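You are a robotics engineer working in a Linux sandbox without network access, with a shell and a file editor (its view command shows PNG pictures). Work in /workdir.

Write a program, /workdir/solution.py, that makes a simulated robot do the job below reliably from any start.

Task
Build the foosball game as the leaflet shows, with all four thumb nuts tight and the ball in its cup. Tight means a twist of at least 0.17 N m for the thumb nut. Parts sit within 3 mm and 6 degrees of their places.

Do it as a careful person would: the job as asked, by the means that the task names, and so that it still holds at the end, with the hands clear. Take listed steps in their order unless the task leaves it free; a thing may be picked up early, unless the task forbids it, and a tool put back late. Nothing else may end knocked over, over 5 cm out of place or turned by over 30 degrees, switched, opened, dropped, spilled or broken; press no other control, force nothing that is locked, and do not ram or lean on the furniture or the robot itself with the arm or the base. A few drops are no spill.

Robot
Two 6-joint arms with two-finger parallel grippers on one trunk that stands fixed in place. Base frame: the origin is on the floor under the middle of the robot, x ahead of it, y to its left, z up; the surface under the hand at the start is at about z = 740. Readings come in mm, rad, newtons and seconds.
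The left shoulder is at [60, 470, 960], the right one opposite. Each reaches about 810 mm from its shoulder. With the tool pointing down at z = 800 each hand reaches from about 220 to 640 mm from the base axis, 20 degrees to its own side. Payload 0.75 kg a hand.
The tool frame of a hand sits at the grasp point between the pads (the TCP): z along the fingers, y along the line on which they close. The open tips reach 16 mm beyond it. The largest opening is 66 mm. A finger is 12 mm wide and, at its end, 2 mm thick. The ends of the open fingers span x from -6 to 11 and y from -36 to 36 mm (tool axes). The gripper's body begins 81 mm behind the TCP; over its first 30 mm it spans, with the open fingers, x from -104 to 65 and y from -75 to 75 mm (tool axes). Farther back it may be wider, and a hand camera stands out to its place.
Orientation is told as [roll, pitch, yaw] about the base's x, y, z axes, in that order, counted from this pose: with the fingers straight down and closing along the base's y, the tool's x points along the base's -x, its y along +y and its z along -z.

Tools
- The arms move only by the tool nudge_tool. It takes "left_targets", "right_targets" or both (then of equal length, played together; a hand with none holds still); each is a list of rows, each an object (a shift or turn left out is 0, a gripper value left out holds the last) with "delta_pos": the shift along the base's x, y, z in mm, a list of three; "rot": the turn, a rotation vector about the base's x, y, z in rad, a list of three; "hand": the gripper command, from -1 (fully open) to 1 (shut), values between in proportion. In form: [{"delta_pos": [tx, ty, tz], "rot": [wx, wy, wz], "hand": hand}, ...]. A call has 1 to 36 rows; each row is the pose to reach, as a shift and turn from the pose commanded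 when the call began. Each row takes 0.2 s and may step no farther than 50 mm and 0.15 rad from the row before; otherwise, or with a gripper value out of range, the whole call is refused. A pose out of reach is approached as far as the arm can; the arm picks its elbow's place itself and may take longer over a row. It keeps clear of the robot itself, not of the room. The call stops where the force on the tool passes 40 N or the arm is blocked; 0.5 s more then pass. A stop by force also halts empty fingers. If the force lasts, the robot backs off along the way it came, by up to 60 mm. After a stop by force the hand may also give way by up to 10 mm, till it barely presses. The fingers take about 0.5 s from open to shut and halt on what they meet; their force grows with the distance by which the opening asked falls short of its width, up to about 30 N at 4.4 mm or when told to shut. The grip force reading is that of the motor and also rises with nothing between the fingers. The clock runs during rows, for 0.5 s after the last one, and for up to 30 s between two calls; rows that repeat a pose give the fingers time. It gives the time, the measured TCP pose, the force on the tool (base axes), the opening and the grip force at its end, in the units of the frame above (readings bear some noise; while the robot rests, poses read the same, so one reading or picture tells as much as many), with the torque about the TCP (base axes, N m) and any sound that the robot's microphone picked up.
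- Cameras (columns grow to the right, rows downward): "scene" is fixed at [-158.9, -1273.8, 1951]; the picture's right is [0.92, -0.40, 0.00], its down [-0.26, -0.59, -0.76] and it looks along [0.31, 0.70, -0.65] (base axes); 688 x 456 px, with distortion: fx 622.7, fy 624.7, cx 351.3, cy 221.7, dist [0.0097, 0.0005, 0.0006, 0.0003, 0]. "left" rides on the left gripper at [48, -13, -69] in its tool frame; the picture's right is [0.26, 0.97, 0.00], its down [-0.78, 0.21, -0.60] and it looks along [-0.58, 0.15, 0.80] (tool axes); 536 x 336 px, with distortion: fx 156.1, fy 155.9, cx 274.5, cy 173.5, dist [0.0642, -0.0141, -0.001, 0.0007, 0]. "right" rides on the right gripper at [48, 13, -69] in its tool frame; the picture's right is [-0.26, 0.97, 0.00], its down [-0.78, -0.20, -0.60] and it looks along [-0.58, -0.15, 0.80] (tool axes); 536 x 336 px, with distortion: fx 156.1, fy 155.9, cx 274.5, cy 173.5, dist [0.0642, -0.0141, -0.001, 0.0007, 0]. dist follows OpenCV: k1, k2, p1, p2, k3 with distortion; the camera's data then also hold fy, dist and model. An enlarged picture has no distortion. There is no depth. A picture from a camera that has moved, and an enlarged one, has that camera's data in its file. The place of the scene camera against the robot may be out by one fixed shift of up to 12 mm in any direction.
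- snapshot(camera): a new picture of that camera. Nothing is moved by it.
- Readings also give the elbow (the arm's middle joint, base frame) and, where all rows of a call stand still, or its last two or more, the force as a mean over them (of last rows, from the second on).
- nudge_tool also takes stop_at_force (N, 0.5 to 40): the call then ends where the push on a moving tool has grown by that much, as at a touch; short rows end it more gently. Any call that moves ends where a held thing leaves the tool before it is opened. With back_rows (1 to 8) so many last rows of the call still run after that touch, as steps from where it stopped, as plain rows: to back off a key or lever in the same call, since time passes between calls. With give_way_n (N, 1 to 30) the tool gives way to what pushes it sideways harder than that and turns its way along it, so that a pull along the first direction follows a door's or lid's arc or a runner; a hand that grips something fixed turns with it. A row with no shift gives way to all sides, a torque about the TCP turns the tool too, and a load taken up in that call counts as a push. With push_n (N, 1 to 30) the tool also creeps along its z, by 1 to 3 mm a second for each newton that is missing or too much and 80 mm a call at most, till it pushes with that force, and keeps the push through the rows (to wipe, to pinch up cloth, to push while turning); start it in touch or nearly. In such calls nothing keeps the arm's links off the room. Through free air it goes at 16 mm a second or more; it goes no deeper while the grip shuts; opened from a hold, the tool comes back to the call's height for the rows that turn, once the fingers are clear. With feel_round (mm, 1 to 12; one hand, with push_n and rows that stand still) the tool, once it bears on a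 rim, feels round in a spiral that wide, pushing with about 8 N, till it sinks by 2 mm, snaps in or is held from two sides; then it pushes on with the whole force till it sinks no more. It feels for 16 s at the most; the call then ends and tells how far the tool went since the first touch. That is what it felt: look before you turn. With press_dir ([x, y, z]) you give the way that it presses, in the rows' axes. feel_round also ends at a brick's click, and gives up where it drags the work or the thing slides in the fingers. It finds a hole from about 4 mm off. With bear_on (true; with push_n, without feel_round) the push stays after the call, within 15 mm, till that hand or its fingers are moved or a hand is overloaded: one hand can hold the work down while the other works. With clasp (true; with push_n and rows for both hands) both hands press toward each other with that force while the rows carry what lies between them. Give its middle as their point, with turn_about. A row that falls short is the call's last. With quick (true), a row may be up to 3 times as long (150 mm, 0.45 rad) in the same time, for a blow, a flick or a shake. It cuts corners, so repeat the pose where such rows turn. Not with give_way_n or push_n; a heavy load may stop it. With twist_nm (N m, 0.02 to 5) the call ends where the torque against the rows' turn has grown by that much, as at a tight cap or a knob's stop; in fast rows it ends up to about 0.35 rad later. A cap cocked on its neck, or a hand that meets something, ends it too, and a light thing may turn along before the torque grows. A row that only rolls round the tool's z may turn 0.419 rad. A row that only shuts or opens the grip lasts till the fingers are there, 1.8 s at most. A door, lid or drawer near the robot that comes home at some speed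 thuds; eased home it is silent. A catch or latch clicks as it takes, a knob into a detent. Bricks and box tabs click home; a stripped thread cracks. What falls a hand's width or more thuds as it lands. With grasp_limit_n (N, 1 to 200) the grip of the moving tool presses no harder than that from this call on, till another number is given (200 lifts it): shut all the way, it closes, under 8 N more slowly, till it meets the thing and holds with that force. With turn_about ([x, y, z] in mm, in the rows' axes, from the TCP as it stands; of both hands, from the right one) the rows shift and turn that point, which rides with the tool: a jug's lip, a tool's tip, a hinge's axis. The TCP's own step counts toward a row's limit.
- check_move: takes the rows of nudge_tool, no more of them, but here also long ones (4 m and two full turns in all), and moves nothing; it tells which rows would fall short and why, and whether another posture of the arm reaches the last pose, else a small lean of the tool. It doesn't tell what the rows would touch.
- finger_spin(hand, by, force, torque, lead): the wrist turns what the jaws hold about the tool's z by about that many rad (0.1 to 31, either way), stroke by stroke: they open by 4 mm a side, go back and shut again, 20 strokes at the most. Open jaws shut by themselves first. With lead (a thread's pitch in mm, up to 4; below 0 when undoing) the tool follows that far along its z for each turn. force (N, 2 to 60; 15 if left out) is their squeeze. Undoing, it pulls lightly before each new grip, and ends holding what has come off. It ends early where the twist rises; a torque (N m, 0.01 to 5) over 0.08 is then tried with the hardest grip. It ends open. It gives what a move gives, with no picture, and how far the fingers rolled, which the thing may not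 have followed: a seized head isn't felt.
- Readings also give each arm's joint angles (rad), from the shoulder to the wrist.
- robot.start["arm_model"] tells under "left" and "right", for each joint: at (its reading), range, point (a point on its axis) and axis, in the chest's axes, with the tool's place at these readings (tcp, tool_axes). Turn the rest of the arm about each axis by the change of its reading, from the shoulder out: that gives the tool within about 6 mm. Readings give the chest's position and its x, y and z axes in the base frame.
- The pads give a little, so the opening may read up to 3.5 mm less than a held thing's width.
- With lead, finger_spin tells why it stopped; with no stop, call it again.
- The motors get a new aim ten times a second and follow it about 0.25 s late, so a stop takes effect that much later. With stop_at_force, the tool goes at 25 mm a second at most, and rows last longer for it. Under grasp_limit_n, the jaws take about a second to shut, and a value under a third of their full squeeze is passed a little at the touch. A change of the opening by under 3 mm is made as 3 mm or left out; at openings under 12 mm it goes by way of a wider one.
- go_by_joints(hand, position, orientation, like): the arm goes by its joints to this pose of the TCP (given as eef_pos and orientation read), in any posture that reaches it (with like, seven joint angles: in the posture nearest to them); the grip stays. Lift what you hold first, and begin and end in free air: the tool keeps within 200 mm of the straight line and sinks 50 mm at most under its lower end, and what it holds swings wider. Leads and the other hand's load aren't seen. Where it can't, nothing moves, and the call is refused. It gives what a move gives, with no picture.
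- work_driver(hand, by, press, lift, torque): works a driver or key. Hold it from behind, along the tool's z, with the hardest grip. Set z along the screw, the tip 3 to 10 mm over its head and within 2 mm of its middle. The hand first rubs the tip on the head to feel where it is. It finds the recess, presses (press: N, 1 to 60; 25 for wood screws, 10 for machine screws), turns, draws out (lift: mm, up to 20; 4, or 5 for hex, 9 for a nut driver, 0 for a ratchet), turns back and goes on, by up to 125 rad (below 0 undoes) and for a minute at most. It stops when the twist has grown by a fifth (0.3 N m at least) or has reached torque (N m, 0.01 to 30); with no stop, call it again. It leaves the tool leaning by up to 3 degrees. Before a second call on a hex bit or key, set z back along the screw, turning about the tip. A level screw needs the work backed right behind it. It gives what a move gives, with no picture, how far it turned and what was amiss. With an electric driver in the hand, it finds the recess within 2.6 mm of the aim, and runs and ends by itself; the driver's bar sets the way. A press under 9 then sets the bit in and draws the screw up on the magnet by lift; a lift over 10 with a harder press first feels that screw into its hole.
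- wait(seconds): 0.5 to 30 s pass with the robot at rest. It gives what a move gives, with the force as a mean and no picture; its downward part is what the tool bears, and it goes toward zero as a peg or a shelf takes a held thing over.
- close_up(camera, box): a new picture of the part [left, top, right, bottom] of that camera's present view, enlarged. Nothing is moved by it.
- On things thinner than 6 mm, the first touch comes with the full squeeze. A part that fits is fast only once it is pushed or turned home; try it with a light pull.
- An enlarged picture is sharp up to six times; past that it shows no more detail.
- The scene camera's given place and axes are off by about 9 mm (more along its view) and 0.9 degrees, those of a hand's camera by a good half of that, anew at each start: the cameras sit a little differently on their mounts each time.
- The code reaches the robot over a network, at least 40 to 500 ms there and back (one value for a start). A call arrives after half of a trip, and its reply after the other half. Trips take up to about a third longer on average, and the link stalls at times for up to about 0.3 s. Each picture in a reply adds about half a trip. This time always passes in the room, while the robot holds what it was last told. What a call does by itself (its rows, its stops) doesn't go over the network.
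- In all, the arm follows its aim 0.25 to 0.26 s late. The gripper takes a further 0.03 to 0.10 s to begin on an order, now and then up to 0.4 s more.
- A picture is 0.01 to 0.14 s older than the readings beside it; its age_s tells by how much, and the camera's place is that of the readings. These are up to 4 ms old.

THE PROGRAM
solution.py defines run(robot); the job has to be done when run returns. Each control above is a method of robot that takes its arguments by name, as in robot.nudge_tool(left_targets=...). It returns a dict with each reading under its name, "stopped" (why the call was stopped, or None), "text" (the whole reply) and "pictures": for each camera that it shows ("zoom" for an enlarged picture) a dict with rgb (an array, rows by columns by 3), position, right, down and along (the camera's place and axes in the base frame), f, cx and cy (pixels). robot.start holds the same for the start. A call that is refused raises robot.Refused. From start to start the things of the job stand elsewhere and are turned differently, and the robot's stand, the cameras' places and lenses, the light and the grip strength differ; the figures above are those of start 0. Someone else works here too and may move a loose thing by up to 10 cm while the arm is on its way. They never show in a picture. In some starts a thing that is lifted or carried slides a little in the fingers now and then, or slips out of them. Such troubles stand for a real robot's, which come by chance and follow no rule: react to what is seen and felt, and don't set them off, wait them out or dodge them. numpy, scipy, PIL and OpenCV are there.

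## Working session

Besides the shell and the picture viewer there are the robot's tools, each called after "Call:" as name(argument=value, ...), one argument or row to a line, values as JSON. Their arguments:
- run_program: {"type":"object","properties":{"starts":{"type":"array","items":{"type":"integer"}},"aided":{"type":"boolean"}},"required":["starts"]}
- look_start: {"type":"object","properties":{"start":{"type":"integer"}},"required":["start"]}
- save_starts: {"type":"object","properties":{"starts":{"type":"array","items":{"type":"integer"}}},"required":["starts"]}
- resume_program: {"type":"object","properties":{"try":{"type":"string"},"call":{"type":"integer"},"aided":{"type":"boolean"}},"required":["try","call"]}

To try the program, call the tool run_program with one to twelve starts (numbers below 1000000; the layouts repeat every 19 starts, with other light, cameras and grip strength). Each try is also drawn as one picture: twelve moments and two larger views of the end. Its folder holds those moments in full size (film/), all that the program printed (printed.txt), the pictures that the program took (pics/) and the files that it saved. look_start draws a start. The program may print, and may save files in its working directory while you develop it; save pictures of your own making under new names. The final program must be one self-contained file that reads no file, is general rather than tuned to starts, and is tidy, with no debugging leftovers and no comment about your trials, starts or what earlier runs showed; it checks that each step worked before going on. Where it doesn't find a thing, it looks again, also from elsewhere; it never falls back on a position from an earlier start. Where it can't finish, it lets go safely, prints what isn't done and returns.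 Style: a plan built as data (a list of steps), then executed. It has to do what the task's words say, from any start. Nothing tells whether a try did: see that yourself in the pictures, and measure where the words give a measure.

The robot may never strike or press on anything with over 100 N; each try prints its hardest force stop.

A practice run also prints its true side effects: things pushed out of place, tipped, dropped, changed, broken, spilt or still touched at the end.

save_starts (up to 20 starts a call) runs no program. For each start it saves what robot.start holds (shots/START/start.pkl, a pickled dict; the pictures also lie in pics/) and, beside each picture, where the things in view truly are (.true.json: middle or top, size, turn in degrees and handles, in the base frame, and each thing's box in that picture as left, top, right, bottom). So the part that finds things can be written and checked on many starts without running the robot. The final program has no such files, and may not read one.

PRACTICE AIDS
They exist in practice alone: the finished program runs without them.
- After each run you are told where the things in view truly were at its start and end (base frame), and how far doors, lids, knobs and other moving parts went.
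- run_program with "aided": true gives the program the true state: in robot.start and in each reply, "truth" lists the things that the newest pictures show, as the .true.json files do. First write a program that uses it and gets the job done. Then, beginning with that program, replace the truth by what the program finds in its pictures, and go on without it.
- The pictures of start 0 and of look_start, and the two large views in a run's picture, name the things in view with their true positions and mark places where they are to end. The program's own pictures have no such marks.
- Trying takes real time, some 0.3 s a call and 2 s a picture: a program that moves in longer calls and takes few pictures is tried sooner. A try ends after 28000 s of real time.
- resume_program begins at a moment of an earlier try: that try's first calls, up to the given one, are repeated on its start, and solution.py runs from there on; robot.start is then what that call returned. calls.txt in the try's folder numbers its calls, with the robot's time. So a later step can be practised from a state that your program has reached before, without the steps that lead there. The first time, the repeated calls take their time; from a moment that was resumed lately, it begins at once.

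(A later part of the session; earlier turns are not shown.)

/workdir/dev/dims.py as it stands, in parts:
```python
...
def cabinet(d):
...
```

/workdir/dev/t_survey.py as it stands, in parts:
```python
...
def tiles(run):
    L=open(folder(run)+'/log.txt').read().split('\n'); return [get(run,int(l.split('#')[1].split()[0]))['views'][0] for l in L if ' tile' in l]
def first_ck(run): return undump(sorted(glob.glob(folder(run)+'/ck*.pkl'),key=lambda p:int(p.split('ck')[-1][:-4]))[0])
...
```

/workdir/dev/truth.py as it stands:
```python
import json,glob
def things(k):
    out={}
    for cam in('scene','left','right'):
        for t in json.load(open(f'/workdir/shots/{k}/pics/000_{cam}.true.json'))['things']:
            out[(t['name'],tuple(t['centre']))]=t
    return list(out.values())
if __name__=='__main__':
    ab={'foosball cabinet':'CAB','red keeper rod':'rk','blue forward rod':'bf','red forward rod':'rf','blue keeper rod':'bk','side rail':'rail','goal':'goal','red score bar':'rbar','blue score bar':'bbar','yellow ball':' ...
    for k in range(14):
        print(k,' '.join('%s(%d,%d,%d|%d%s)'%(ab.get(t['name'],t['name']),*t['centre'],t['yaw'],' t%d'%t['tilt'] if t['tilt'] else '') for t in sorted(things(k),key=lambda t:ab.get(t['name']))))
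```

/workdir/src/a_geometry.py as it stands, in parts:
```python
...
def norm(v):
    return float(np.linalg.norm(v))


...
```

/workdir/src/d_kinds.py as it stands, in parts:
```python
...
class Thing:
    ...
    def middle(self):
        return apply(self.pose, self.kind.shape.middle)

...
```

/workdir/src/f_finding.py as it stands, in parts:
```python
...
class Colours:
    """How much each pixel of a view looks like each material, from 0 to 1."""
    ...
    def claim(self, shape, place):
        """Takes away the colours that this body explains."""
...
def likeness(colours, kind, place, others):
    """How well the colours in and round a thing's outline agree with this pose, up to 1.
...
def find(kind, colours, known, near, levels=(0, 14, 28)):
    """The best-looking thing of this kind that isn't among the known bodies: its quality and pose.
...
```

```bash
cd /workdir; cat src/m_scout.py src/o_builder.py
```

```text
# ---------------------------------------------------------------- getting about and looking

PARKING = np.array([250.0, 520.0, 1020.0])
OVERVIEWS = ((500, 0), (500, 200), (500, -200), (620, 0), (380, 0))
TILES = (((-20, 0), (-20, 180), (-20, 330), (-20, 480)),
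         ((-170, 130), (130, 130), (130, 360), (-170, 360), (-20, 630)))
ALL_LEVELS = (0, 14, 28, 55, 85)


def patch_at(point, half_x, half_y):
    return np.asarray(point, float) + block((-half_x, -half_y, 0), (half_x, half_y, 0))


def near_edge(views, table):
    """The table's edge toward the robot: the innermost long straight edge before all that stands on it."""
    feet = np.vstack([thing.corners() for thing in [table.cabinet] + table.fixtures])
    ys = table.cabinet.pose[1, 3] + np.arange(-440, 441, 20)
    lines = grid(np.arange(STAND_FRONT - 30, 480, 3), np.arange(-0.14, 0.141, 0.014))
    lines = lines[(feet[:, 0] - lines[:, :1] - lines[:, 1:] * feet[:, 1]).min(1) > 14]
    if not len(lines):
        return feet[:, 0].min(), 0.0
    points = np.stack(np.broadcast_arrays(lines[:, :1] + lines[:, 1:] * ys, ys, TABLE), -1)
    steps, counts = 0.0, 6.0
    for view in views:
        before, after = (view.project(points + EX * side)[0] for side in (-6, 6))
        seen = view.shows(before) & view.shows(after)
        steps = steps + (np.tanh((view.sample(after) - view.sample(before)) / 0.3) * seen[..., None]).sum(1)
        counts = counts + seen.sum(1)
    scores = np.linalg.norm(steps, axis=1) / counts
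    middles = lines @ (1, ys.mean())
    inner = middles[scores >= max(0.6 * scores.max(), min(0.25, scores.max()))].max()
    best = np.argmax(scores * (np.abs(middles - inner) < 14))
    record("edge", None, line=lines[best], score=scores[best], top=scores.max())
    return tuple(lines[best]) if scores[best] > 0.2 else (feet[:, 0].min(), 0.0)


def mesh_of(view, place, side):
    """How much fine pattern a view shows on the wide face of a goal at x = 16 * side."""
    face = grid([15.0 * side], np.arange(-18, 18, 0.4), np.arange(12, 34, 0.4))
    shown = view.sample(view.project(apply(place, face))[0].reshape(90, -1, 2))[..., 2]
    return float(np.median(np.abs(cv2.GaussianBlur(shown, (0, 0), 1.0) - cv2.GaussianBlur(shown, (0, 0), 4.0))))


class Scout:
    """Moves the arms through free air, and keeps the list of what is on the table true by looking."""

    def __init__(self, robot):
        self.arms = [Arm(robot, side) for side in ("left", "right")]
        self.table, self.parked = Table(flat_pose(*OVERVIEWS[0], TABLE)), set()

    def park(self, arm):
        if arm not in self.parked:
            arm.follow(route(arm, pose(PARKING * (1, arm.sign, 1), DOWN), self.table.relief()))
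            self.parked.add(arm)

    def go(self, arm, goal, load=None, opening=None):
        """Brings a hand to a pose over all that stands about, once the other hand is out of the way."""
        self.park(self.arms[1 - self.arms.index(arm)])
        self.parked.discard(arm)
        bulk = () if load is None else [apply(load.hold, load.thing.kind.bulk)]
        arm.follow(route(arm, goal, self.table.relief(load and load.thing), *bulk), opening)

    def face(self, points, distance, arms=None, directions=None, without=()):
        """Turns a camera on these points, from above unless directions are given; tells whose it is, or None."""
        target, relief = points.mean(0), self.table.relief()
        for arm in arms or sorted(self.arms, key=lambda a: norm(a.link.shoulder - target) + 80 * (a in self.parked)):
            outward = unit((target - arm.link.shoulder) * (1, 1, 0))
            slants = [outward * math.sin(angle * DEG) - EZ * math.cos(angle * DEG) for angle in range(0, 60, 11)]
            tool = viewpoint(arm, points, distance, slants if directions is None else directions, relief,
                             self.table.bodies(*without) if without else ())
            if tool is not None:
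                self.go(arm, tool, opening=OPEN)
                return arm
        return None

    # The cabinet.

    def spot_cabinet(self):
        """Finds the cabinet without knowing where it is."""
        for x, y in [self.table.cabinet.pose[:2, 3], *OVERVIEWS]:
            area = patch_at((x, y, TABLE + 30), 220, 220)
            arm = self.face(area, 400)
            if arm:
                view = arm.look(area)
                quality, place = find(FRAME, [Colours(view)], [], (area.mean(0), 400), (0,))
                record("spot", view, [(CABINET, place)] * (place is not None), quality=quality)
                if quality > 0.42:
                    return self.table.move_cabinet(levelled(place, TABLE))
        raise Trouble("the cabinet is not to be seen")

    def sight_cabinet(self, arm, views, shift=3.0, load=None):
        """The cabinet's pose as this hand sees it; it may have moved by about `shift`."""
        table = self.table
        doubt = arm.doubt(table.cabinet.pose[:3, 3]) + spread((0, 0, shift / 2.5), (shift, shift, 0))
        found = fit(views, CABINET, table.cabinet.pose, doubt, table.bodies(table.cabinet))
        record("cabinet", views, [(CABINET, found.pose)], share=found.share, count=found.count)
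        if found.share < 0.42 or found.count < 30:
            raise Trouble("the cabinet is not where it was")
        table.move_cabinet(levelled(found.pose, TABLE))
        return found.pose

    def locate_cabinet(self):
        """Looks at the cabinet from above, and for it if it has been moved."""
        for shift in (8.0, 15.0):
            arm = self.face(self.table.cabinet.corners(), 290)
            try:
                if arm:
                    return self.sight_cabinet(arm, [arm.look(self.table.cabinet.corners(15))], shift)
            except Trouble:
                pass
            self.spot_cabinet()
        raise Trouble("the cabinet is not to be seen")

    def calibrate(self):
        for _ in range(3):
            self.spot_cabinet()
            calibration = Calibration(self.arms, self.table.cabinet.pose)
            for arm in sorted(self.arms, key=lambda a: a in self.parked):
                self.go(arm, calibration.stance(arm, *STANCES[0]))
                if not calibration.measure(arm):
                    break
            else:
                return self.table.move_cabinet(calibration.cabinet)
        raise Trouble("the cameras could not be calibrated")

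    # The loose things.

    def survey(self, kinds):
        """Finds a loose thing of each of these kinds, and all that stands about."""
        table, views, wide = self.table, [], []
        centre = table.cabinet.pose[:3, 3] + EZ * 5
        for tiles in TILES:
            for arm in sorted(self.arms, key=lambda a: a in self.parked):
                for x, y in tiles:
                    area = patch_at(centre + (x, arm.sign * y, 0), 260, 140)
                    if self.face(area, 430, [arm]):
                        views.append(arm.look(area))
                        record("tile", views[-1])
                        if y < 200:
                            wide.append(arm.look())
            quality, leaflet = find(LEAFLET, [Colours(view) for view in wide], [table.cabinet.body], (centre + EX * 300, 330))
            record("found", None, kind=LEAFLET.name, quality=quality, pose=leaflet)
            table.fixtures = [Thing(LEAFLET, leaflet)] if quality > 0.35 else []
            colours = [Colours(view, [thing.body for thing in table.fixtures]) for view in views]
            for c, thing in itertools.product(colours, table.assembly):
                c.claim(*thing.body)
            table.loose = find_all(kinds, colours, table.bodies(*table.loose), (centre, 700))
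            if len(table.loose) == len(kinds):
                break
        for kind in (RACK, TRAY):
            on_it = [t.middle for t in table.loose if (t.kind in RODS.values()) == (kind is RACK)]
            quality, place = find(kind, colours, table.bodies(), (np.median(on_it or [centre], axis=0), 160))
            record("found", None, kind=kind.name, quality=quality, pose=place)
            table.fixtures += [Thing(kind, place)] if quality > 0.25 else []
        table.edge = near_edge(wide, table)

    def refit(self, views, thing, doubt):
        """Fits a thing anew where the views show it well enough; tells how well."""
        found = fit(views, thing.kind.shape, thing.pose, doubt, self.table.bodies(thing))
        record(thing.kind.name, views, [(thing.kind.shape, found.pose)], share=found.share, count=found.count)
        if found.share > 0.5 and found.count > 12:
            thing.pose = found.pose
        return found.share * (found.count > 12)

    def inspect(self, thing):
        """Takes a near look at a loose thing and its neighbours, and looks for it if it has been moved."""
        table, kind = self.table, thing.kind
        for margin in (35, 150):
            area = thing.corners(margin) * (1, 1, 0) + EZ * thing.middle[2]
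            arm = self.face(area, np.clip(110 + 0.7 * kind.shape.reach + 1.3 * margin, 170, 360), without=[thing])
            if not arm:
                continue
            view = arm.look(area)
            for other in table.loose:
                if other is not thing and view.shows(view.project(other.middle)[0], 12):
                    self.refit([view], other, loose_doubt(other.kind, other.pose, 3, 4, view.eye))
            colours = Colours(view, [t.body for t in table.fixtures if t.kind is LEAFLET])
            for other in table.assembly + table.loose:
                if other is not thing and other.kind.key == kind.key:
                    colours.claim(*other.body)
            share = self.refit([view], thing, loose_doubt(kind, thing.pose, 6, 5, view.eye))
            kept = math.sqrt(share * likeness([colours], kind, thing.pose, table.bodies(thing)))
            quality, place = (0, None) if kept > 0.8 else find(
                kind, [colours], table.bodies(thing), (thing.middle, kind.shape.reach + margin), ALL_LEVELS)
            record("inspect", view, [(kind.shape, place)] * (place is not None), kept=kept, quality=quality)
            if quality > max(kept + 0.03, 0.55):
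                thing.pose = place
            if max(kept, quality) > 0.55:
                return self.orient_goal(thing) if kind is GOAL else None
        table.loose.remove(thing)
        raise Trouble(f"the {kind.name} is not where it was")

    def orient_goal(self, goal):
        """From above a goal looks the same both ways round: its wide faces tell which one has the net."""
        meshes = {}
        for side in SIDES:
            face = apply(goal.pose, grid([16.0 * side], (-22, 22), (14, 46)))
            directions = [turn(EZ * aside * DEG) @ goal.pose[:3, :3] @ (-side * math.sin(angle * DEG), 0, -math.cos(angle * DEG))
                          for angle in (42, 32, 55) for aside in (0, -25, 25)]
            arm = self.face(face, 170, directions=directions, without=[goal])
            if arm:
                view = arm.look(goal.corners(12))
                self.refit([view], goal, loose_doubt(GOAL, goal.pose, 2, 2.5, view.eye))
                meshes[side] = mesh_of(view, goal.pose, side)
                record("mesh", view, [goal.body], side=side, mesh=meshes[side])
        if meshes.get(-1, 0.02) > meshes.get(1, 0.02):
            goal.pose = goal.pose @ spins(2)[1]


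# ---------------------------------------------------------------- working through the plan

ATTEMPTS = 7


class Builder(Hands):
    """Carries out the steps of the plan, and starts a step afresh where something goes wrong."""

    def __init__(self, robot):
        super().__init__(robot)
        self.done, self.failed_grasps = [], []

    @property
    def waiting(self):
        return [step for step in PLAN if step not in self.done]

    def needs(self):
        """What each waiting step still asks of the cabinet's station, the most urgent first."""
        return {step: [Need.to_seat(step, self.arms, self.table) for _ in range(step not in self.table.seated)]
                + [Need.to_tighten(step, self.arms) for _ in range(step.screwed)] for step in self.waiting}

    def make_room(self, step):
        needs = self.needs()
        self.station(needs.pop(step) + sum(needs.values(), []))

    def next_step(self):
        """The step of the present stage that is easiest as the cabinet stands."""
        here, needs = station_of(self.table.cabinet.pose), self.needs()
        return min((step for step in needs if step.stage == self.waiting[0].stage),
                   key=lambda step: sum(need.cost(*here)[0] for need in needs[step]))

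    def plan(self, step, things):
        table = self.table
        legs = [plan_leg(self.arms, thing, table.cabinet.pose @ step.release, table.relief(thing), self.failed_grasps, relays)
                for relays in (False,) for thing in things]
        if min((leg.cost for leg in legs if leg), default=np.inf) > RELAY_COST + 1.5:
            legs = [plan_leg(self.arms, thing, table.cabinet.pose @ step.release, table.relief(thing), self.failed_grasps)
                    for thing in things]
        if not any(legs):
            raise Trouble(f"no hand can bring the {step.kind.name} to its seat")
        return min(filter(None, legs), key=lambda leg: leg.cost)

    def fetch(self, step):
        """Brings a thing to the step's seat, by way of other places where no single grasp will do."""
        table = self.table
        if not any(thing.kind is step.kind for thing in table.loose):
            self.survey([s.kind for s in self.waiting if s not in table.seated])
        self.make_room(step)
        for _ in range(4):
            thing = self.plan(step, [t for t in table.loose if t.kind is step.kind]).thing
            self.inspect(thing)
            leg = self.plan(step, [thing])
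            record("leg", None, arm=leg.arm.side, cost=leg.cost, last=leg.last, start=leg.start @ leg.grasp, end=leg.end @ leg.grasp)
            self.failed_grasps.append(leg.start @ leg.grasp)
            self.take(leg)
            if leg.last:
                self.insert(step)
                self.check_seat(leg.arm, step, thing)
                table.loose.remove(thing)
                table.seated[step] = thing
                return
            self.set_down(leg.end, leg.openings[1])
        raise Trouble(f"the {step.kind.name} does not get nearer to its seat")

    def carry_out(self, step):
        if step not in self.table.seated:
            self.fetch(step)
        if step.screwed:
            self.make_room(step)
            self.tighten(step)
        self.done.append(step)
        self.failed_grasps.clear()

    def free_hands(self):
        """Puts down what a hand still holds, opens the hands and lifts them clear."""
        load = self.load
        if load and load.held:
            arm, kind = load.arm, load.thing.kind
            arm.glide(arm.within_reach(shifted(arm.tool, EZ * 28)), 6)
            relief, middle = self.table.relief(load.thing), load.thing.middle[:2]
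            up = (arm.tool @ load.hold)[2, :3]
            rest = int(np.argmax(kind.rests @ up))
            poses, costs = leanings(kind, rest, False)
            choices = [(load.ends(spot @ poses, costs + narrow, relief)) for spot, narrow in
                       spots(kind, rest, relief, lambda places: np.linalg.norm(places - middle, axis=1), 150)]
            best = min(choices, key=lambda ends: ends.cost[0], default=None)
            if best and best.possible[0]:
                self.set_down(best.pose[0], best.opening[0])
        elif load:
            load.thing.pose = load.arm.tool @ load.hold
        for arm in self.arms:
            if arm not in self.parked:
                self.let_go(arm, min(arm.opening + 12, OPEN))

    def attempt(self, title, action, *arguments):
        """Tells whether the action worked within a few attempts."""
        for count in range(ATTEMPTS):
            try:
                if count:
                    self.free_hands()
                    self.locate_cabinet()
                action(*arguments)
                return True
            except Trouble as trouble:
                print(f"{title}: {trouble}")
                record("trouble", None, text=str(trouble))
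        return False

    def prepare(self):
        self.calibrate()
        self.survey([step.kind for step in PLAN])

    def build(self):
        going = self.attempt("looking round", self.prepare)
        while going and self.waiting:
            record("checkpoint", None, builder=self)
            step = self.next_step()
            going = self.attempt(step.title, self.carry_out, step)
        self.free_hands()
        for arm in self.arms:
            self.park(arm)


def run(robot):
    builder = Builder(robot)
    builder.build()
    for step in builder.waiting:
        print(f"not done: {step.title}")
```

```bash
cd /workdir; cat src/n_hands.py; cat dev/harness.py dev/show.py dev/t_survey.py dev/load.py dev/ed.py; cat solution.py
```

```text
# ---------------------------------------------------------------- taking, seating and screwing

HOVER = 45.0
STROKE, TIGHT = 2.8, 0.26
WRIST_STIFFNESS = 8.0


class Load:
    """A thing in a hand; `hold` is its pose in the tool's frame."""

    def __init__(self, arm, thing, width):
        self.arm, self.thing, self.width = arm, thing, width
        self.hold, self.opening = inverse(arm.tool) @ thing.pose, OPEN

    @property
    def held(self):
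        return -4.5 < self.arm.opening - self.width < 2.5 and self.arm.opening > 1.5

    def ends(self, poses, costs, relief):
        """The best of these poses for the thing as it sits in the fingers."""
        return Ends(self.arm, Grasps([inverse(self.hold)], [self.width], [0]), poses, costs, relief, steepest=55 * DEG)


class Belief:
    """How far a held thing may truly be from where it seems to be: shifts along its x and y, and a turn."""

    def __init__(self):
        self.errors = np.random.default_rng(0).standard_t(4, (2500, 3)) * (0.5, 0.5, 0.25 * DEG)
        self.weights = np.ones(len(self.errors))

    def chances(self, offsets, points):
        gaps = misses(offsets[:, None] + self.errors, points)
        return np.prod([0.5 - 0.5 * np.tanh((gap - point[4]) / 0.4) for gap, point in zip(gaps, points)], axis=0)

    def best(self, points):
        offsets = np.vstack([np.zeros(3), -self.errors[:300]])
        return offsets[np.argmax(self.chances(offsets, points) @ self.weights - 2 * np.abs(offsets) @ (1, 1, 100))]

    def rule_out(self, offset, points):
        self.weights *= 1 - 0.85 * self.chances(offset[None], points)[0]
        self.weights /= self.weights.mean()


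def offset_of(place):
    return np.r_[place[:2, 3], math.atan2(place[1, 0], place[0, 0])]


def misses(offsets, points):
    """By how much the points of a gate are off, in the directions that count, at these offsets."""
    x, y, yaw = np.moveaxis(offsets, -1, 0)
    return [np.hypot(along * (x - yaw * py), across * (y + yaw * px)) for px, py, along, across, _ in points]


def height_of(place, points):
    """How high the highest point of a gate is."""
    return apply(place, [(x, y, 0) for x, y, *_ in points])[:, 2].max()


class Hands(Scout):
    """The things that the hands can do."""

    def __init__(self, robot):
        super().__init__(robot)
        self.load = None

    def close_looks(self, arm, ahead, half):
        """A near view of what lies `ahead` of the fingers, and a wider one."""
        point = arm.tool[:3, 3] + ahead * arm.tool[:3, 2]
        return [arm.look(point + block((-size,) * 3, (size,) * 3) * (1, 1, 0.3)) for size in half]

    def close_in(self, arm, tool, opening, slack):
        """Slides the open fingers to a pose along their length and shuts them."""
        way = tool[:3, 2]
        arm.glide(shifted(tool, -way * 22), 12, opening=opening)
        for _ in range(3):
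            arm.dip(shifted(tool, -way * 15), way)
            miss = apply(inverse(tool), apply(arm.tool, PAD)) - PAD + EZ * 15
            record("close in", None, miss=miss)
            if abs(miss[1]) < slack and abs(miss[0]) < 1.5:
                break
        arm.sink(15 - miss[2], way, 4)
        arm.grip(0)

    def let_go(self, arm, opening):
        arm.relax()
        arm.grip(opening)
        self.load = None
        arm.glide(arm.within_reach(arm.tool @ pose(-EZ * 32)), 8)

    # Taking.

    def take(self, leg):
        arm, thing = leg.arm, leg.thing
        thing.pose = leg.start
        self.go(arm, arm.within_reach(thing.pose @ leg.grasp @ pose(-EZ * HOVER)), opening=OPEN)
        views = self.close_looks(arm, HOVER + 10, (45, 160) if thing.kind.shape.reach > 40 else (40,))
        if self.refit(views, thing, arm.doubt(thing.pose[:3, 3]) + loose_doubt(thing.kind, thing.pose, 3, 2.5, views[0].eye)) < 0.5:
            raise Trouble(f"the {thing.kind.name} is not as it was")
        self.close_in(arm, thing.pose @ leg.grasp, leg.openings[0], (leg.openings[0] - leg.width) / 6)
        self.load = Load(arm, thing, leg.width)
        record("shut", None, opening=arm.opening, miss=difference(arm.tool, thing.pose @ leg.grasp))
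        if not self.load.held:
            raise Trouble(f"the fingers did not get the {thing.kind.name}")
        arm.glide(arm.within_reach(shifted(arm.tool, EZ * 28)), 6)
        self.sight_load(self.close_looks(arm, 12, (35, 160)), 3.0)

    def sight_load(self, views, slide):
        """Sees how the thing sits in the fingers; it may have slid by about `slide`."""
        load = self.load
        thing, tool = load.thing, load.arm.tool
        thing.pose = tool @ load.hold
        for size in (slide, 7.0):
            doubt = spread(np.array([0.7, 2, 0.5]) * size, np.array([1, 0.4, 1]) * size, tool, apply(tool, PAD) - thing.pose[:3, 3])
            if load.held and self.refit(views, thing, doubt) > 0.5:
                load.hold = inverse(tool) @ thing.pose
                return
        raise Trouble(f"the {thing.kind.name} does not sit in the fingers as it should")

    # Putting down.

    def set_down(self, place, opening):
        """Puts the held thing down in a free spot."""
        load = self.load
        arm, tool = load.arm, place @ inverse(load.hold)
        self.go(arm, arm.within_reach(shifted(tool, EZ * 22)), load)
        self.sight_load(self.close_looks(arm, 12, (35, 160)), 1.5)
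        arm.glide(shifted(place @ inverse(load.hold), EZ * 13), 8)
        arm.dip(shifted(place @ inverse(load.hold), EZ * 5))
        arm.sink((arm.tool @ load.hold)[2, 3] - place[2, 3] + 2.0)
        kind, up = load.thing.kind, place[2, :3]
        rest = kind.rests[np.argmax(kind.rests @ up)]
        load.thing.pose = pose(place[:3, 3], swing(place[:3, :3] @ rest, EZ) @ place[:3, :3])
        self.let_go(arm, opening)

    def sight_both(self, slide=0.8):
        """The cabinet's pose and the held thing's, both from the same pictures."""
        arm = self.load.arm
        views = self.close_looks(arm, 16, (38, 160))
        self.sight_load(views, slide)
        return self.sight_cabinet(arm, views)

    def insert(self, step):
        """Brings the held thing over its seat, down through its gates, and lets it go there."""
        load, table = self.load, self.table
        arm, kind = load.arm, load.thing.kind
        top = max([level for level, _ in kind.gates] + [3.0])
        for rise in (20, 10):
            ends = load.ends(*seatings(kind, table.cabinet.pose @ step.release), table.relief(load.thing))
            if not ends.possible[0]:
                raise Trouble(f"the {kind.name} can't be seated as it is held")
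            target = inverse(table.cabinet.pose) @ ends.pose[0]
            over = shifted(ends.pose[0], EZ * (top + rise)) @ inverse(load.hold)
            self.go(arm, arm.within_reach(over), load) if rise == 20 else arm.glide(over, 6)
            cabinet = self.sight_both(2.0)
        seat, belief = levelled(target), Belief()
        for level, points in kind.gates or [(0.0, [(0, 0, 1, 1, 1.5)])]:
            cabinet = self.pass_gate(cabinet, seat, inverse(seat) @ target, level, points, belief)
        self.lower(cabinet @ seat, -2.0 if kind.gates else 0.0)
        self.let_go(arm, ends.opening[0])

    def lower(self, seat, height):
        """Sinks the held thing toward a height over its seat, as long as it follows."""
        arm = self.load.arm
        while True:
            left = (inverse(seat) @ arm.tool @ self.load.hold)[2, 3] - height
            if left < 0.3:
                return
            before = arm.tool[2, 3]
            arm.sink(min(left, 12), step=3)
            if left <= 12 or before - arm.tool[2, 3] < 6:
                return

    def pass_gate(self, cabinet, seat, roll, level, points, belief):
        """Tries the likeliest aims in turn until the held thing sinks below a gate's level."""
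        load = self.load
        arm, catch = load.arm, min(point[4] for point in points)

        def now():
            return inverse(cabinet @ seat) @ arm.tool @ load.hold

        self.lower(cabinet @ seat, level + 10)
        for _ in range(16):
            aim = belief.best(points)
            for _ in range(4):
                arm.dip(cabinet @ seat @ flat_pose(*aim[:2], level + 2.5, aim[2]) @ roll @ inverse(load.hold))
                tried = offset_of(now())
                record("dip", None, aim=aim, tried=tried, height=now()[2, 3] - level)
                if max(misses(tried - aim, points)) < 0.4 * catch:
                    break
            if not level:
                return cabinet
            arm.sink(now()[2, 3] - level + 4.5)
            record("peck", None, height=now()[2, 3] - level, offset=offset_of(now()))
            cabinet = self.sight_both()
            record("seen", None, height=height_of(now(), points) - level, offset=offset_of(now()))
            if height_of(now(), points) < level - 1.6:
                return cabinet
            belief.rule_out(tried, points)
        raise Trouble(f"the {load.thing.kind.name} would not go in")

    def check_seat(self, arm, step, thing):
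        """Looks whether a thing that has been let go sits where it should."""
        table, kind = self.table, thing.kind
        arm.grip(OPEN)
        views = self.close_looks(arm, 45, (45, 160))
        cabinet = self.sight_cabinet(arm, views)
        seat = cabinet @ (step.release if step.screwed else step.seat)
        thing.pose = min(seat @ kind.twins, key=lambda p: norm(turn_vector(inverse(p) @ thing.pose)))
        wanted, rolling = thing.pose, 12 if len(kind.rolls) > 1 else 1.5
        share = self.refit(views, thing, spread((rolling, 1, 1), 2.0, wanted))
        ends = np.outer((-0.5, 0.5), EX * min(2 * kind.shape.high[0], 160))
        miss = (apply(thing.pose, ends) - apply(wanted, ends)) @ wanted[:3, :3]
        record("seated", None, miss=miss.round(1).tolist(), share=share)
        thing.pose = table.cabinet.pose @ inverse(cabinet) @ thing.pose
        if share < 0.45 or (np.abs(miss) > kind.play).any():
            raise Trouble(f"the {kind.name} is not in its seat")

    # Screwing.

    def grip_nut(self, arm, step, nut):
        """Centres the open fingers round a nut on its stud and shuts them; tells its height over its seat."""
        views = self.close_looks(arm, arm.tool[2, 3] - nut.pose[2, 3] - 8, (30, 120))
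        cabinet = self.sight_cabinet(arm, views)
        nut.pose = cabinet @ shifted(step.seat, EZ * (nut.pose[2, 3] - TABLE - RAIL_TOP))
        share = self.refit(views, nut, spread(0.5, (0.7, 0.7, 1.2)))
        x, y, height = apply(inverse(cabinet @ step.seat), nut.pose[:3, 3])
        if share < 0.5 or math.hypot(x, y) > 2.5:
            raise Trouble("the nut is not on its stud")
        tool = pose(nut.pose[:3, 3] + EZ * NUT_GRIP, swing(arm.tool[:3, 2], -EZ) @ arm.tool[:3, :3])
        nut.pose = self.table.cabinet.pose @ shifted(step.seat, EZ * height)
        if arm.tool[2, 3] > tool[2, 3] + 10:
            arm.glide(shifted(tool, EZ * 8), 8, opening=35)
        for _ in range(3):
            if norm(arm.tool[:2, 3] - tool[:2, 3]) < 0.8 and abs(arm.tool[2, 3] - tool[2, 3]) < 1.2:
                break
            arm.dip(tool)
        arm.grip(0)
        record("nut", None, height=height, miss=difference(arm.tool, tool), opening=arm.opening)
        if not 18 < arm.opening < 26:
            raise Trouble("the fingers did not get the nut")
        return height

    def tighten(self, step):
        """Turns a nut down stroke by stroke, and then slowly until it takes the twist that counts as tight."""
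        nut, bound = self.table.seated[step], False
        over = pose(nut.pose[:3, 3] + EZ * (NUT_GRIP + 24), DOWN)
        arm = max(self.arms, key=lambda a: min(a.link.longest - norm(a.link.wrist(over) - a.link.shoulder), 25) - 5 * (a in self.parked))
        over = over @ flat_pose(0, 0, 0, wrap(-STROKE - arm.reading_for(over)[5]))
        self.go(arm, arm.within_reach(over), opening=OPEN)
        for _ in range(18):
            height = self.grip_nut(arm, step, nut)
            tight = (bound or height < 0.6) and self.wring(arm)
            if not tight:
                reply = arm.roll(STROKE - arm.read[5], 0.4, min(0.9, max(height, 0)), twist_nm=0.14)
                bound = bool(reply["stopped"])
                record("stroke", None, stopped=reply["stopped"], angle=arm.read[5], moment=reply[f"{arm.side}_moment"])
            arm.relax()
            arm.grip(35)
            if tight:
                nut.pose = self.table.cabinet.pose @ step.seat
                return arm.glide(arm.within_reach(shifted(arm.tool, EZ * 25)), 8)
            arm.roll(-STROKE - arm.read[5], 0.4)
        raise Trouble("the nut does not get tight")

    def wring(self, arm):
        """Turns a gripped nut in small steps as long as it resists; tells whether it is tight."""
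        slack, twists = arm.aim[5] - arm.read[5], []
        for count in range(9):
            reply = arm.roll(0.1, 0.05)
            twists.append(reply[f"{arm.side}_moment"][2])
            record("wring", None, twist=twists[-1], lag=(arm.aim[5] - arm.read[5] - slack) * WRIST_STIFFNESS, opening=arm.opening)
            if len(twists) > 1 and min(twists[-2:]) > TIGHT:
                return True
            if count >= 2 and max(twists) < 0.14:
                return False
        return np.median(twists[-4:]) > TIGHT - 0.03

    # Towing.

    def grip_pin(self, pin, shift):
        """Takes hold of a stud or pin so that the hand can draw it by this shift."""
        table, choices = self.table, []
        top = table.cabinet.pose @ pose(PINS[pin])
        for arm in self.arms:
            _, tools, costs = Ends(arm, grasps_of(PIN), top @ PIN.twins, 0.0, table.relief()).all
            room = arm.room(pose((shift.real, shift.imag, 0)) @ tools)
            choices += [(cost, arm, tool) for cost, tool in zip(costs + np.maximum(0, 1.5 - room / 12) + 0.3 * (arm in self.parked), tools)]
        cost, arm, tool = min(choices, key=lambda choice: choice[0], default=(np.inf, None, None))
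        if not np.isfinite(cost):
            raise Trouble("no hand can take hold of the cabinet")
        local = inverse(table.cabinet.pose) @ tool
        self.go(arm, arm.within_reach(tool @ pose(-EZ * HOVER)), opening=30)
        cabinet = self.sight_cabinet(arm, self.close_looks(arm, HOVER + 16, (45, 160)), 5)
        self.close_in(arm, cabinet @ local, 17, 2.0)
        record("pin", None, opening=arm.opening)
        if not 2.5 < arm.opening < 8:
            raise Trouble("the fingers did not get the pin")
        return arm

    def station(self, needs):
        """Draws the cabinet, pull by pull, to where these needs are best met."""
        table, arm, held = self.table, None, None
        for count in range(45):
            pull = plan_tow(table, self.arms, needs, count, held)
            if pull is None:
                break
            pin, whole = pull
            shift = np.array([whole.real, whole.imag, 0]) * min(1, 30 / abs(whole))
            if pin != held or arm.room(shifted(arm.tool, shift)) < 0:
                if arm:
                    self.let_go(arm, 17)
                arm, held = self.grip_pin(pin, whole), pin
                level = arm.tool
            before = arm.tool[:3, 3]
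            arm.haul(arm.within_reach(pose(np.r_[before[:2], level[2, 3]] + shift, level[:3, :3])))
            gone = arm.tool[:3, 3] - before
            centre, yaw = towed(*station_of(table.cabinet.pose), flat(PINS[pin]), flat(gone))
            table.move_cabinet(flat_pose(centre[0].real, centre[0].imag, TABLE, yaw[0]))
            record("pull", None, pin=pin, whole=whole, gone=gone, opening=arm.opening, to=table.cabinet.pose)
            if arm.opening < 2.5:
                raise Trouble("the pin slipped out of the fingers")
            self.sight_cabinet(arm, self.close_looks(arm, 30, (200,)), 6)
        if arm:
            self.let_go(arm, 17)
"""dev runner: loads src as a module, logs record() calls, saves checkpoints, resumes from them"""
import sys,types,pickle,os,time,glob,io,traceback
sys.path.insert(0,'/workdir/dev')
from load import load
F=types.ModuleType('foos'); sys.modules['foos']=F; load(F.__dict__)
import numpy as np, cv2
np.set_printoptions(linewidth=250,suppress=True,precision=2)
def constants():
    C={}
    for k in F.PARTS+[F.FRAME,F.LEAFLET,F.TRAY,F.RACK,F.PIN]: C['K'+k.name]=k; C['S'+k.name]=k.shape
    for s in F.PLAN: C['P'+s.title]=s
    C['finger']=F.FINGER; C['shadow']=F.FINGER_SHADOW
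    return C
class Stop(BaseException): pass
class Robot:
    def __init__(s,robot,n=0): s.r=robot; s.n=n; s.start=robot.start; s.Refused=robot.Refused; s.t=0; s.truth=None; s.last=None
    def __getattr__(s,name):
        def call(**k):
            s.n+=1; r=getattr(s.r,name)(**k); s.t=r.get('time_s',s.t)
            if r.get('truth'): s.truth=r['truth']
            if name=='nudge_tool':
                s.last=r
                L=[l for l in r['text'].split('\n') if not l.startswith(('left_','right_','chest','time_s','truth'))]
                if r['stopped'] or r.get('sound'): log('reply',stopped=r['stopped'],sound=r.get('sound'))
            return r
        return call
R=None; N=[0]; LOG=None; HOOK=None
def dump(obj,path):
    ids={id(v):k for k,v in constants().items()}
    class P(pickle.Pickler):
        def persistent_id(s,o): return 'robot' if isinstance(o,Robot) else ids.get(id(o))
    P(open(path,'wb')).dump(obj)
def undump(path,robot=None):
    C=constants(); C['robot']=robot
    class U(pickle.Unpickler):
        def persistent_load(s,k): return C[k]
    return U(open(path,'rb')).load()
def fmt(v):
    if isinstance(v,np.ndarray) and v.shape==(4,4): return '(%.1f,%.1f,%.1f|%.0f t%.0f)'%(*v[:3,3],np.degrees(np.arctan2(v[1,0],v[0,0])),np.degrees(np.arccos(min(1,abs(v[2,2])))))
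    if isinstance(v,np.ndarray) and v.shape==(6,): return str(v/([F.DEG]*3+[1]*3))
    if isinstance(v,(float,np.floating)): return '%.3f'%v if abs(v)<0.1 else '%.2f'%v
    if isinstance(v,(complex,np.complexfloating)): return '(%.0f,%.0f)'%(v.real,v.imag)
    if isinstance(v,F.Kind): return v.name
    return str(v)
def log(tag,**info):
    LOG.write('c%d t%.0f %s %s\n'%(R.n,R.t,tag,' '.join('%s=%s'%(k,fmt(v)) for k,v in info.items()))); LOG.flush()
def record(tag,views,bodies=(),**info):
    if tag=='tow': return
    if tag=='checkpoint':
        b=info['builder']; dump(b,'ck%d.pkl'%R.n); log('CHECKPOINT',done=len(b.done),cpu=int(time.process_time()))
        if HOOK: HOOK(tag,b)
        return
    if views is not None:
        views=views if isinstance(views,list) else [views]
        for v in views:
            if not hasattr(v,'file'):
                v.file='v%d.jpg'%N[0]; cv2.imwrite('rec/'+v.file,v.rgb[...,::-1],[1,96]); N[0]+=1
        rid=len(os.listdir('rec/i'))
        dump(dict(tag=tag,info=info,bodies=list(bodies),views=[dict(file=v.file,f=v.f,centre=v.centre,pose=v.pose,fingers=v.fingers,tint=v.tint) for v in views]),'rec/i/%d.pkl'%rid)
        info=dict(info,**({'at':bodies[0][1]} if len(bodies) and bodies[0][1] is not None else {})); tag='#%d %s'%(rid,tag)
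    log(tag,**info)
    if HOOK: HOOK(tag,info)
F.record=record
def main(robot,resume=None,hook=None,body=None):
    """resume=(run folder, call)"""
    global R,LOG,HOOK
    os.makedirs('rec/i',exist_ok=True); LOG=open('log.txt','w'); HOOK=hook; R=Robot(robot,resume[1] if resume else 0)
    try:
        if resume:
            b=undump('/workdir/runs/%s/ck%d.pkl'%resume,R); b.prepare=lambda: b.__dict__.pop('prepare')
        else: b=F.Builder(R)
        if body: body(b)
        else:
            b.build(); print('left:',[s.title for s in b.waiting])
    except Stop: print('stopped')
    except Exception: print(traceback.format_exc()[-900:])
    print('calls',R.n,'t',int(R.t),'cpu',int(time.process_time()))
"""show.py RUN ids [scale]: draws recorded fits"""
import sys,glob; sys.path.insert(0,'/workdir/dev')
from harness import *
globals().update({k:v for k,v in F.__dict__.items() if not k.startswith('__')})
exec(open('/workdir/dev/draw.py').read())
def folder(run): return sorted(glob.glob('/workdir/runs/'+run+'*'))[-1]
def get(run,i):
    d=folder(run); r=undump(f'{d}/rec/i/{i}.pkl'); vs=[]
    for x in r['views']:
        A=x['pose'][:3,:3]; v=View(dict(rgb=cv2.imread(f"{d}/rec/{x['file']}")[...,::-1].copy(),f=x['f'],cx=x['centre'][0],cy=x['centre'][1],right=A[:,0],down=A[:,1],along=A[:,2],position=x['pose'][:3,3]))
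        v.fingers,v.tint=x['fingers'],x['tint']; vs.append(v)
    r['views']=vs; return r
if __name__=='__main__':
    ims=[];labels=[]
    for a in sys.argv[2].split(','):
        run=sys.argv[1]
        if ':' in a: run,a=a.split(':')
        only=a.endswith('n'); plain=a.endswith('p'); a=a.rstrip('np')
        for i in range(int(a.split('-')[0]),int(a.split('-')[-1])+1):
            r=get(run,i)
            for v in r['views'][:1 if only else 9]:
                ims.append(draw(v,[] if plain else r['bodies'])); labels.append('%d %s '%(i,r['tag'])+' '.join(fmt(x) for x in r['info'].values()))
    sc=float(sys.argv[3]) if len(sys.argv)>3 else 0.75
    mont(ims,cols=max(1,min(len(ims),int(1650/536/sc))),scale=sc,labels=labels)
"""t_survey.py RUN: repeats the finding on the recorded tiles"""
exec(open('/workdir/dev/show.py').read().split("if __name__")[0])
from truth import things
def tiles(run):
    L=open(folder(run)+'/log.txt').read().split('\n'); return [get(run,int(l.split('#')[1].split()[0]))['views'][0] for l in L if ' tile' in l]
def first_ck(run): return undump(sorted(glob.glob(folder(run)+'/ck*.pkl'),key=lambda p:int(p.split('ck')[-1][:-4]))[0])
if __name__=='__main__':
    run=sys.argv[1]; b=first_ck(run); T=b.table; views=tiles(run)[:int(sys.argv[2])]; G=[]; F.record=lambda tag,v,*a,**k:G.append(k); t0=time.process_time()
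    fx=[t.body for t in T.fixtures if t.kind is LEAFLET]; cs=[Colours(v,fx) for v in views]
    for c in cs: c.claim(*T.cabinet.body)
    found=find_all([s.kind for s in PLAN],cs,[T.cabinet.body]+fx,(T.cabinet.middle,700))
    print(len(found),' '.join('%s %.2f'%(g['kind'].name,g['quality']) for g in G),time.process_time()-t0)
    known=[T.cabinet.body]+fx+[t.body for t in found]; ims=[]
    for kind in (NUT,GOAL,BALL):
        q,P=find(kind,cs,known,(T.cabinet.middle,700)); print(kind.name,q,P is not None and fmt(P))
        if kind is NUT:
            for v in views:
                u=v.project(P[:3,3])[0]
                if v.shows(u,5): ims.append(np.pad(draw(v,[(kind.shape,P)],scale=4),((120,120),(120,120),(0,0)))[int(u[1]*4):int(u[1]*4)+240,int(u[0]*4):int(u[0]*4)+240])
    0
"""loads the sources into one namespace"""
import glob
def load(ns, upto='z'):
    for f in sorted(glob.glob('/workdir/src/*.py')):
        if f.split('/')[-1][0] <= upto:
            exec(compile(open(f).read(), f, 'exec'), ns)
def sub(f,a,b):
    import glob
    p=glob.glob('/workdir/src/'+f+'*.py')[0]; s=open(p).read(); assert s.count(a)==1,(f,a[:60],s.count(a)); open(p,'w').write(s.replace(a,b))
def between(f,a,b,new):
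    import glob
    p=glob.glob('/workdir/src/'+f+'*.py')[0]; s=open(p).read(); assert s.count(a)==1,(f,a,s.count(a)); i=s.index(a); j=s.index(b,i+1) if b else len(s); open(p,'w').write(s[:i]+new+s[j:])
import sys; sys.path.insert(0,'/workdir/dev')
import harness as H
from harness import F,np
def body(b):
    for name in ('blue keeper rod','red forward rod'):
        t=[t for t in b.table.loose if t.kind.name==name][0]; b.inspect(t)
        pts=F.apply(t.pose,F.block((-65,-8,-44),(65,8,18)))
        for d in ((0,1,-0.55),(0,-1,-0.6),(0.8,0.5,-0.7),(-0.8,0.5,-0.7),(0,0.05,-1)):
            a=b.face(pts,150,directions=[F.levelled(t.pose)[:3,:3]@d])
            if a:
                vs=[a.look(F.apply(t.pose,F.block((-45,-8,-44),(45,8,18)))),a.look(t.corners())]
                b.refit(vs,t,F.loose_doubt(t.kind,t.pose,3,3,vs[0].eye))
def run(robot): H.main(robot,resume=('027_start3',224),body=body)
```

```bash
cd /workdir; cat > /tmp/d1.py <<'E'
exec(open('/workdir/dev/t_survey.py').read().split("if __name__=='__main__':\n    run")[0])
run='027_start1'; b=first_ck(run); T=b.table; views=tiles(run)[:8]
fx=[t.body for t in T.fixtures if t.kind is LEAFLET]; cs=[Colours(v,fx) for v in views]
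known=[T.cabinet.body]+fx+[t.body for t in T.loose if not (t.kind is NUT and norm(t.middle[:2]-(263,-248))<30)]
for c in cs:
    for k in known: c.claim(*k)
of=F.fit
def ff(vs,shape,place,doubt,others=(),most=450):
    r=of(vs,shape,place,doubt,others,most); print('  fit',fmt(place),'->',fmt(r.pose),'%.2f %.0f'%(r.share,r.count), '%.2f'%likeness([c for c in cs if c.view in vs],NUT,r.pose,known), [round(of([v],shape,place,doubt,others).share,2) for v in vs]); return r
F.fit=ff
print([ (t.kind.name,fmt(t.pose)) for t in T.loose if t.kind is NUT])
q,P=F.find(NUT,cs,known,(T.cabinet.middle,700)); print(q,fmt(P))
q,P=F.find(NUT,cs,known,((263,-248,740),40)); print(q,fmt(P))
E
OMP_NUM_THREADS=1 python3 /tmp/d1.py; ls runs | tail -5
```

```text
[('thumb nut', '(590.9,-382.6,745.7|-7 t4)'), ('thumb nut', '(322.2,-364.5,747.7|57 t24)'), ('thumb nut', '(413.9,-400.8,737.6|7 t3)')]
  fit (268.1,-243.5,752.0|20 t90) -> (268.8,-244.3,753.9|-151 t82) 0.59 39 0.86 [0.6, 0.38, 0.0]
  fit (247.9,-261.7,780.0|-169 t90) -> (246.7,-256.4,770.6|-134 t87) 0.54 24 0.78 [0.54, 0.0, 0.0]
  fit (532.7,-568.9,780.0|-102 t90) -> (533.1,-569.4,778.9|-5 t90) 0.33 31 0.60 [0.33, 0.0, 0.0]
  fit (437.0,-567.9,780.0|-91 t90) -> (444.6,-564.9,781.1|97 t77) 0.15 30 0.42 [0.15, 0.0, 0.0]
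  fit (546.6,-572.9,766.0|-102 t90) -> (550.3,-571.9,761.1|-116 t83) 0.26 43 0.55 [0.26, 0.0, 0.0]
  fit (562.6,-575.7,752.0|-91 t90) -> (565.0,-575.0,746.8|-112 t79) 0.24 33 0.46 [0.28, 0.0, 0.0]
  fit (455.0,-556.2,752.0|98 t90) -> (458.2,-553.5,754.1|34 t90) 0.07 37 0.63 [0.07, 0.0, 0.0]
  fit (240.2,-224.3,780.0|-69 t90) -> (237.5,-224.1,789.0|108 t78) 0.11 60 0.56 [0.18, 0.03, 0.0]
  fit (234.1,-196.6,752.0|-69 t90) -> (229.3,-196.1,753.5|157 t90) 0.09 57 0.54 [0.1, 0.03, 0.0]
  fit (233.7,-188.2,780.0|176 t90) -> (230.2,-189.1,781.8|-3 t81) 0.27 29 0.66 [0.27, 0.0, 0.0]
0.7163956616954085 (268.8,-244.3,753.9|-151 t82)
  fit (268.1,-243.5,752.0|20 t90) -> (268.8,-244.3,753.9|-151 t82) 0.59 39 0.86 [0.6, 0.38, 0.0]
  fit (247.9,-261.7,780.0|-169 t90) -> (246.7,-256.4,770.6|-134 t87) 0.54 24 0.78 [0.54, 0.0, 0.0]
  fit (256.5,-249.0,745.7|-150 t48) -> (250.3,-250.3,749.1|-150 t66) 0.37 35 0.69 [0.34, 0.46, 0.0]
  fit (241.4,-206.4,780.0|76 t90) -> (235.1,-205.7,788.2|-95 t84) 0.11 55 0.41 [0.14, 0.05, 0.0]
  fit (217.3,-250.4,752.0|-169 t90) -> (216.0,-254.7,750.2|-163 t85) 0.04 26 0.55 [0.04, 0.0, 0.0]
  fit (238.9,-223.6,773.7|-75 t48) -> (233.6,-222.9,774.2|-74 t42) 0.19 60 0.63 [0.22, 0.04, 0.0]
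  fit (216.0,-261.1,780.0|-169 t90) -> (211.5,-261.7,779.4|15 t84) 0.06 45 0.56 [0.06, 0.0, 0.0]
  fit (260.5,-245.9,745.7|46 t48) -> (257.7,-240.5,744.0|46 t48) 0.29 34 0.40 [0.29, 0.0, 0.0]
  fit (225.4,-240.2,745.7|61 t48) -> (221.2,-238.3,745.4|63 t39) 0.05 35 0.68 [0.05, 0.0, 0.0]
  fit (227.8,-261.7,773.7|-14 t48) -> (231.3,-263.8,772.9|-14 t43) 0.06 34 0.70 [0.06, 0.0, 0.0]
0.7163956616954085 (268.8,-244.3,753.9|-151 t82)
026_start9
027_start1
027_start3
028_start3
029_start3
```

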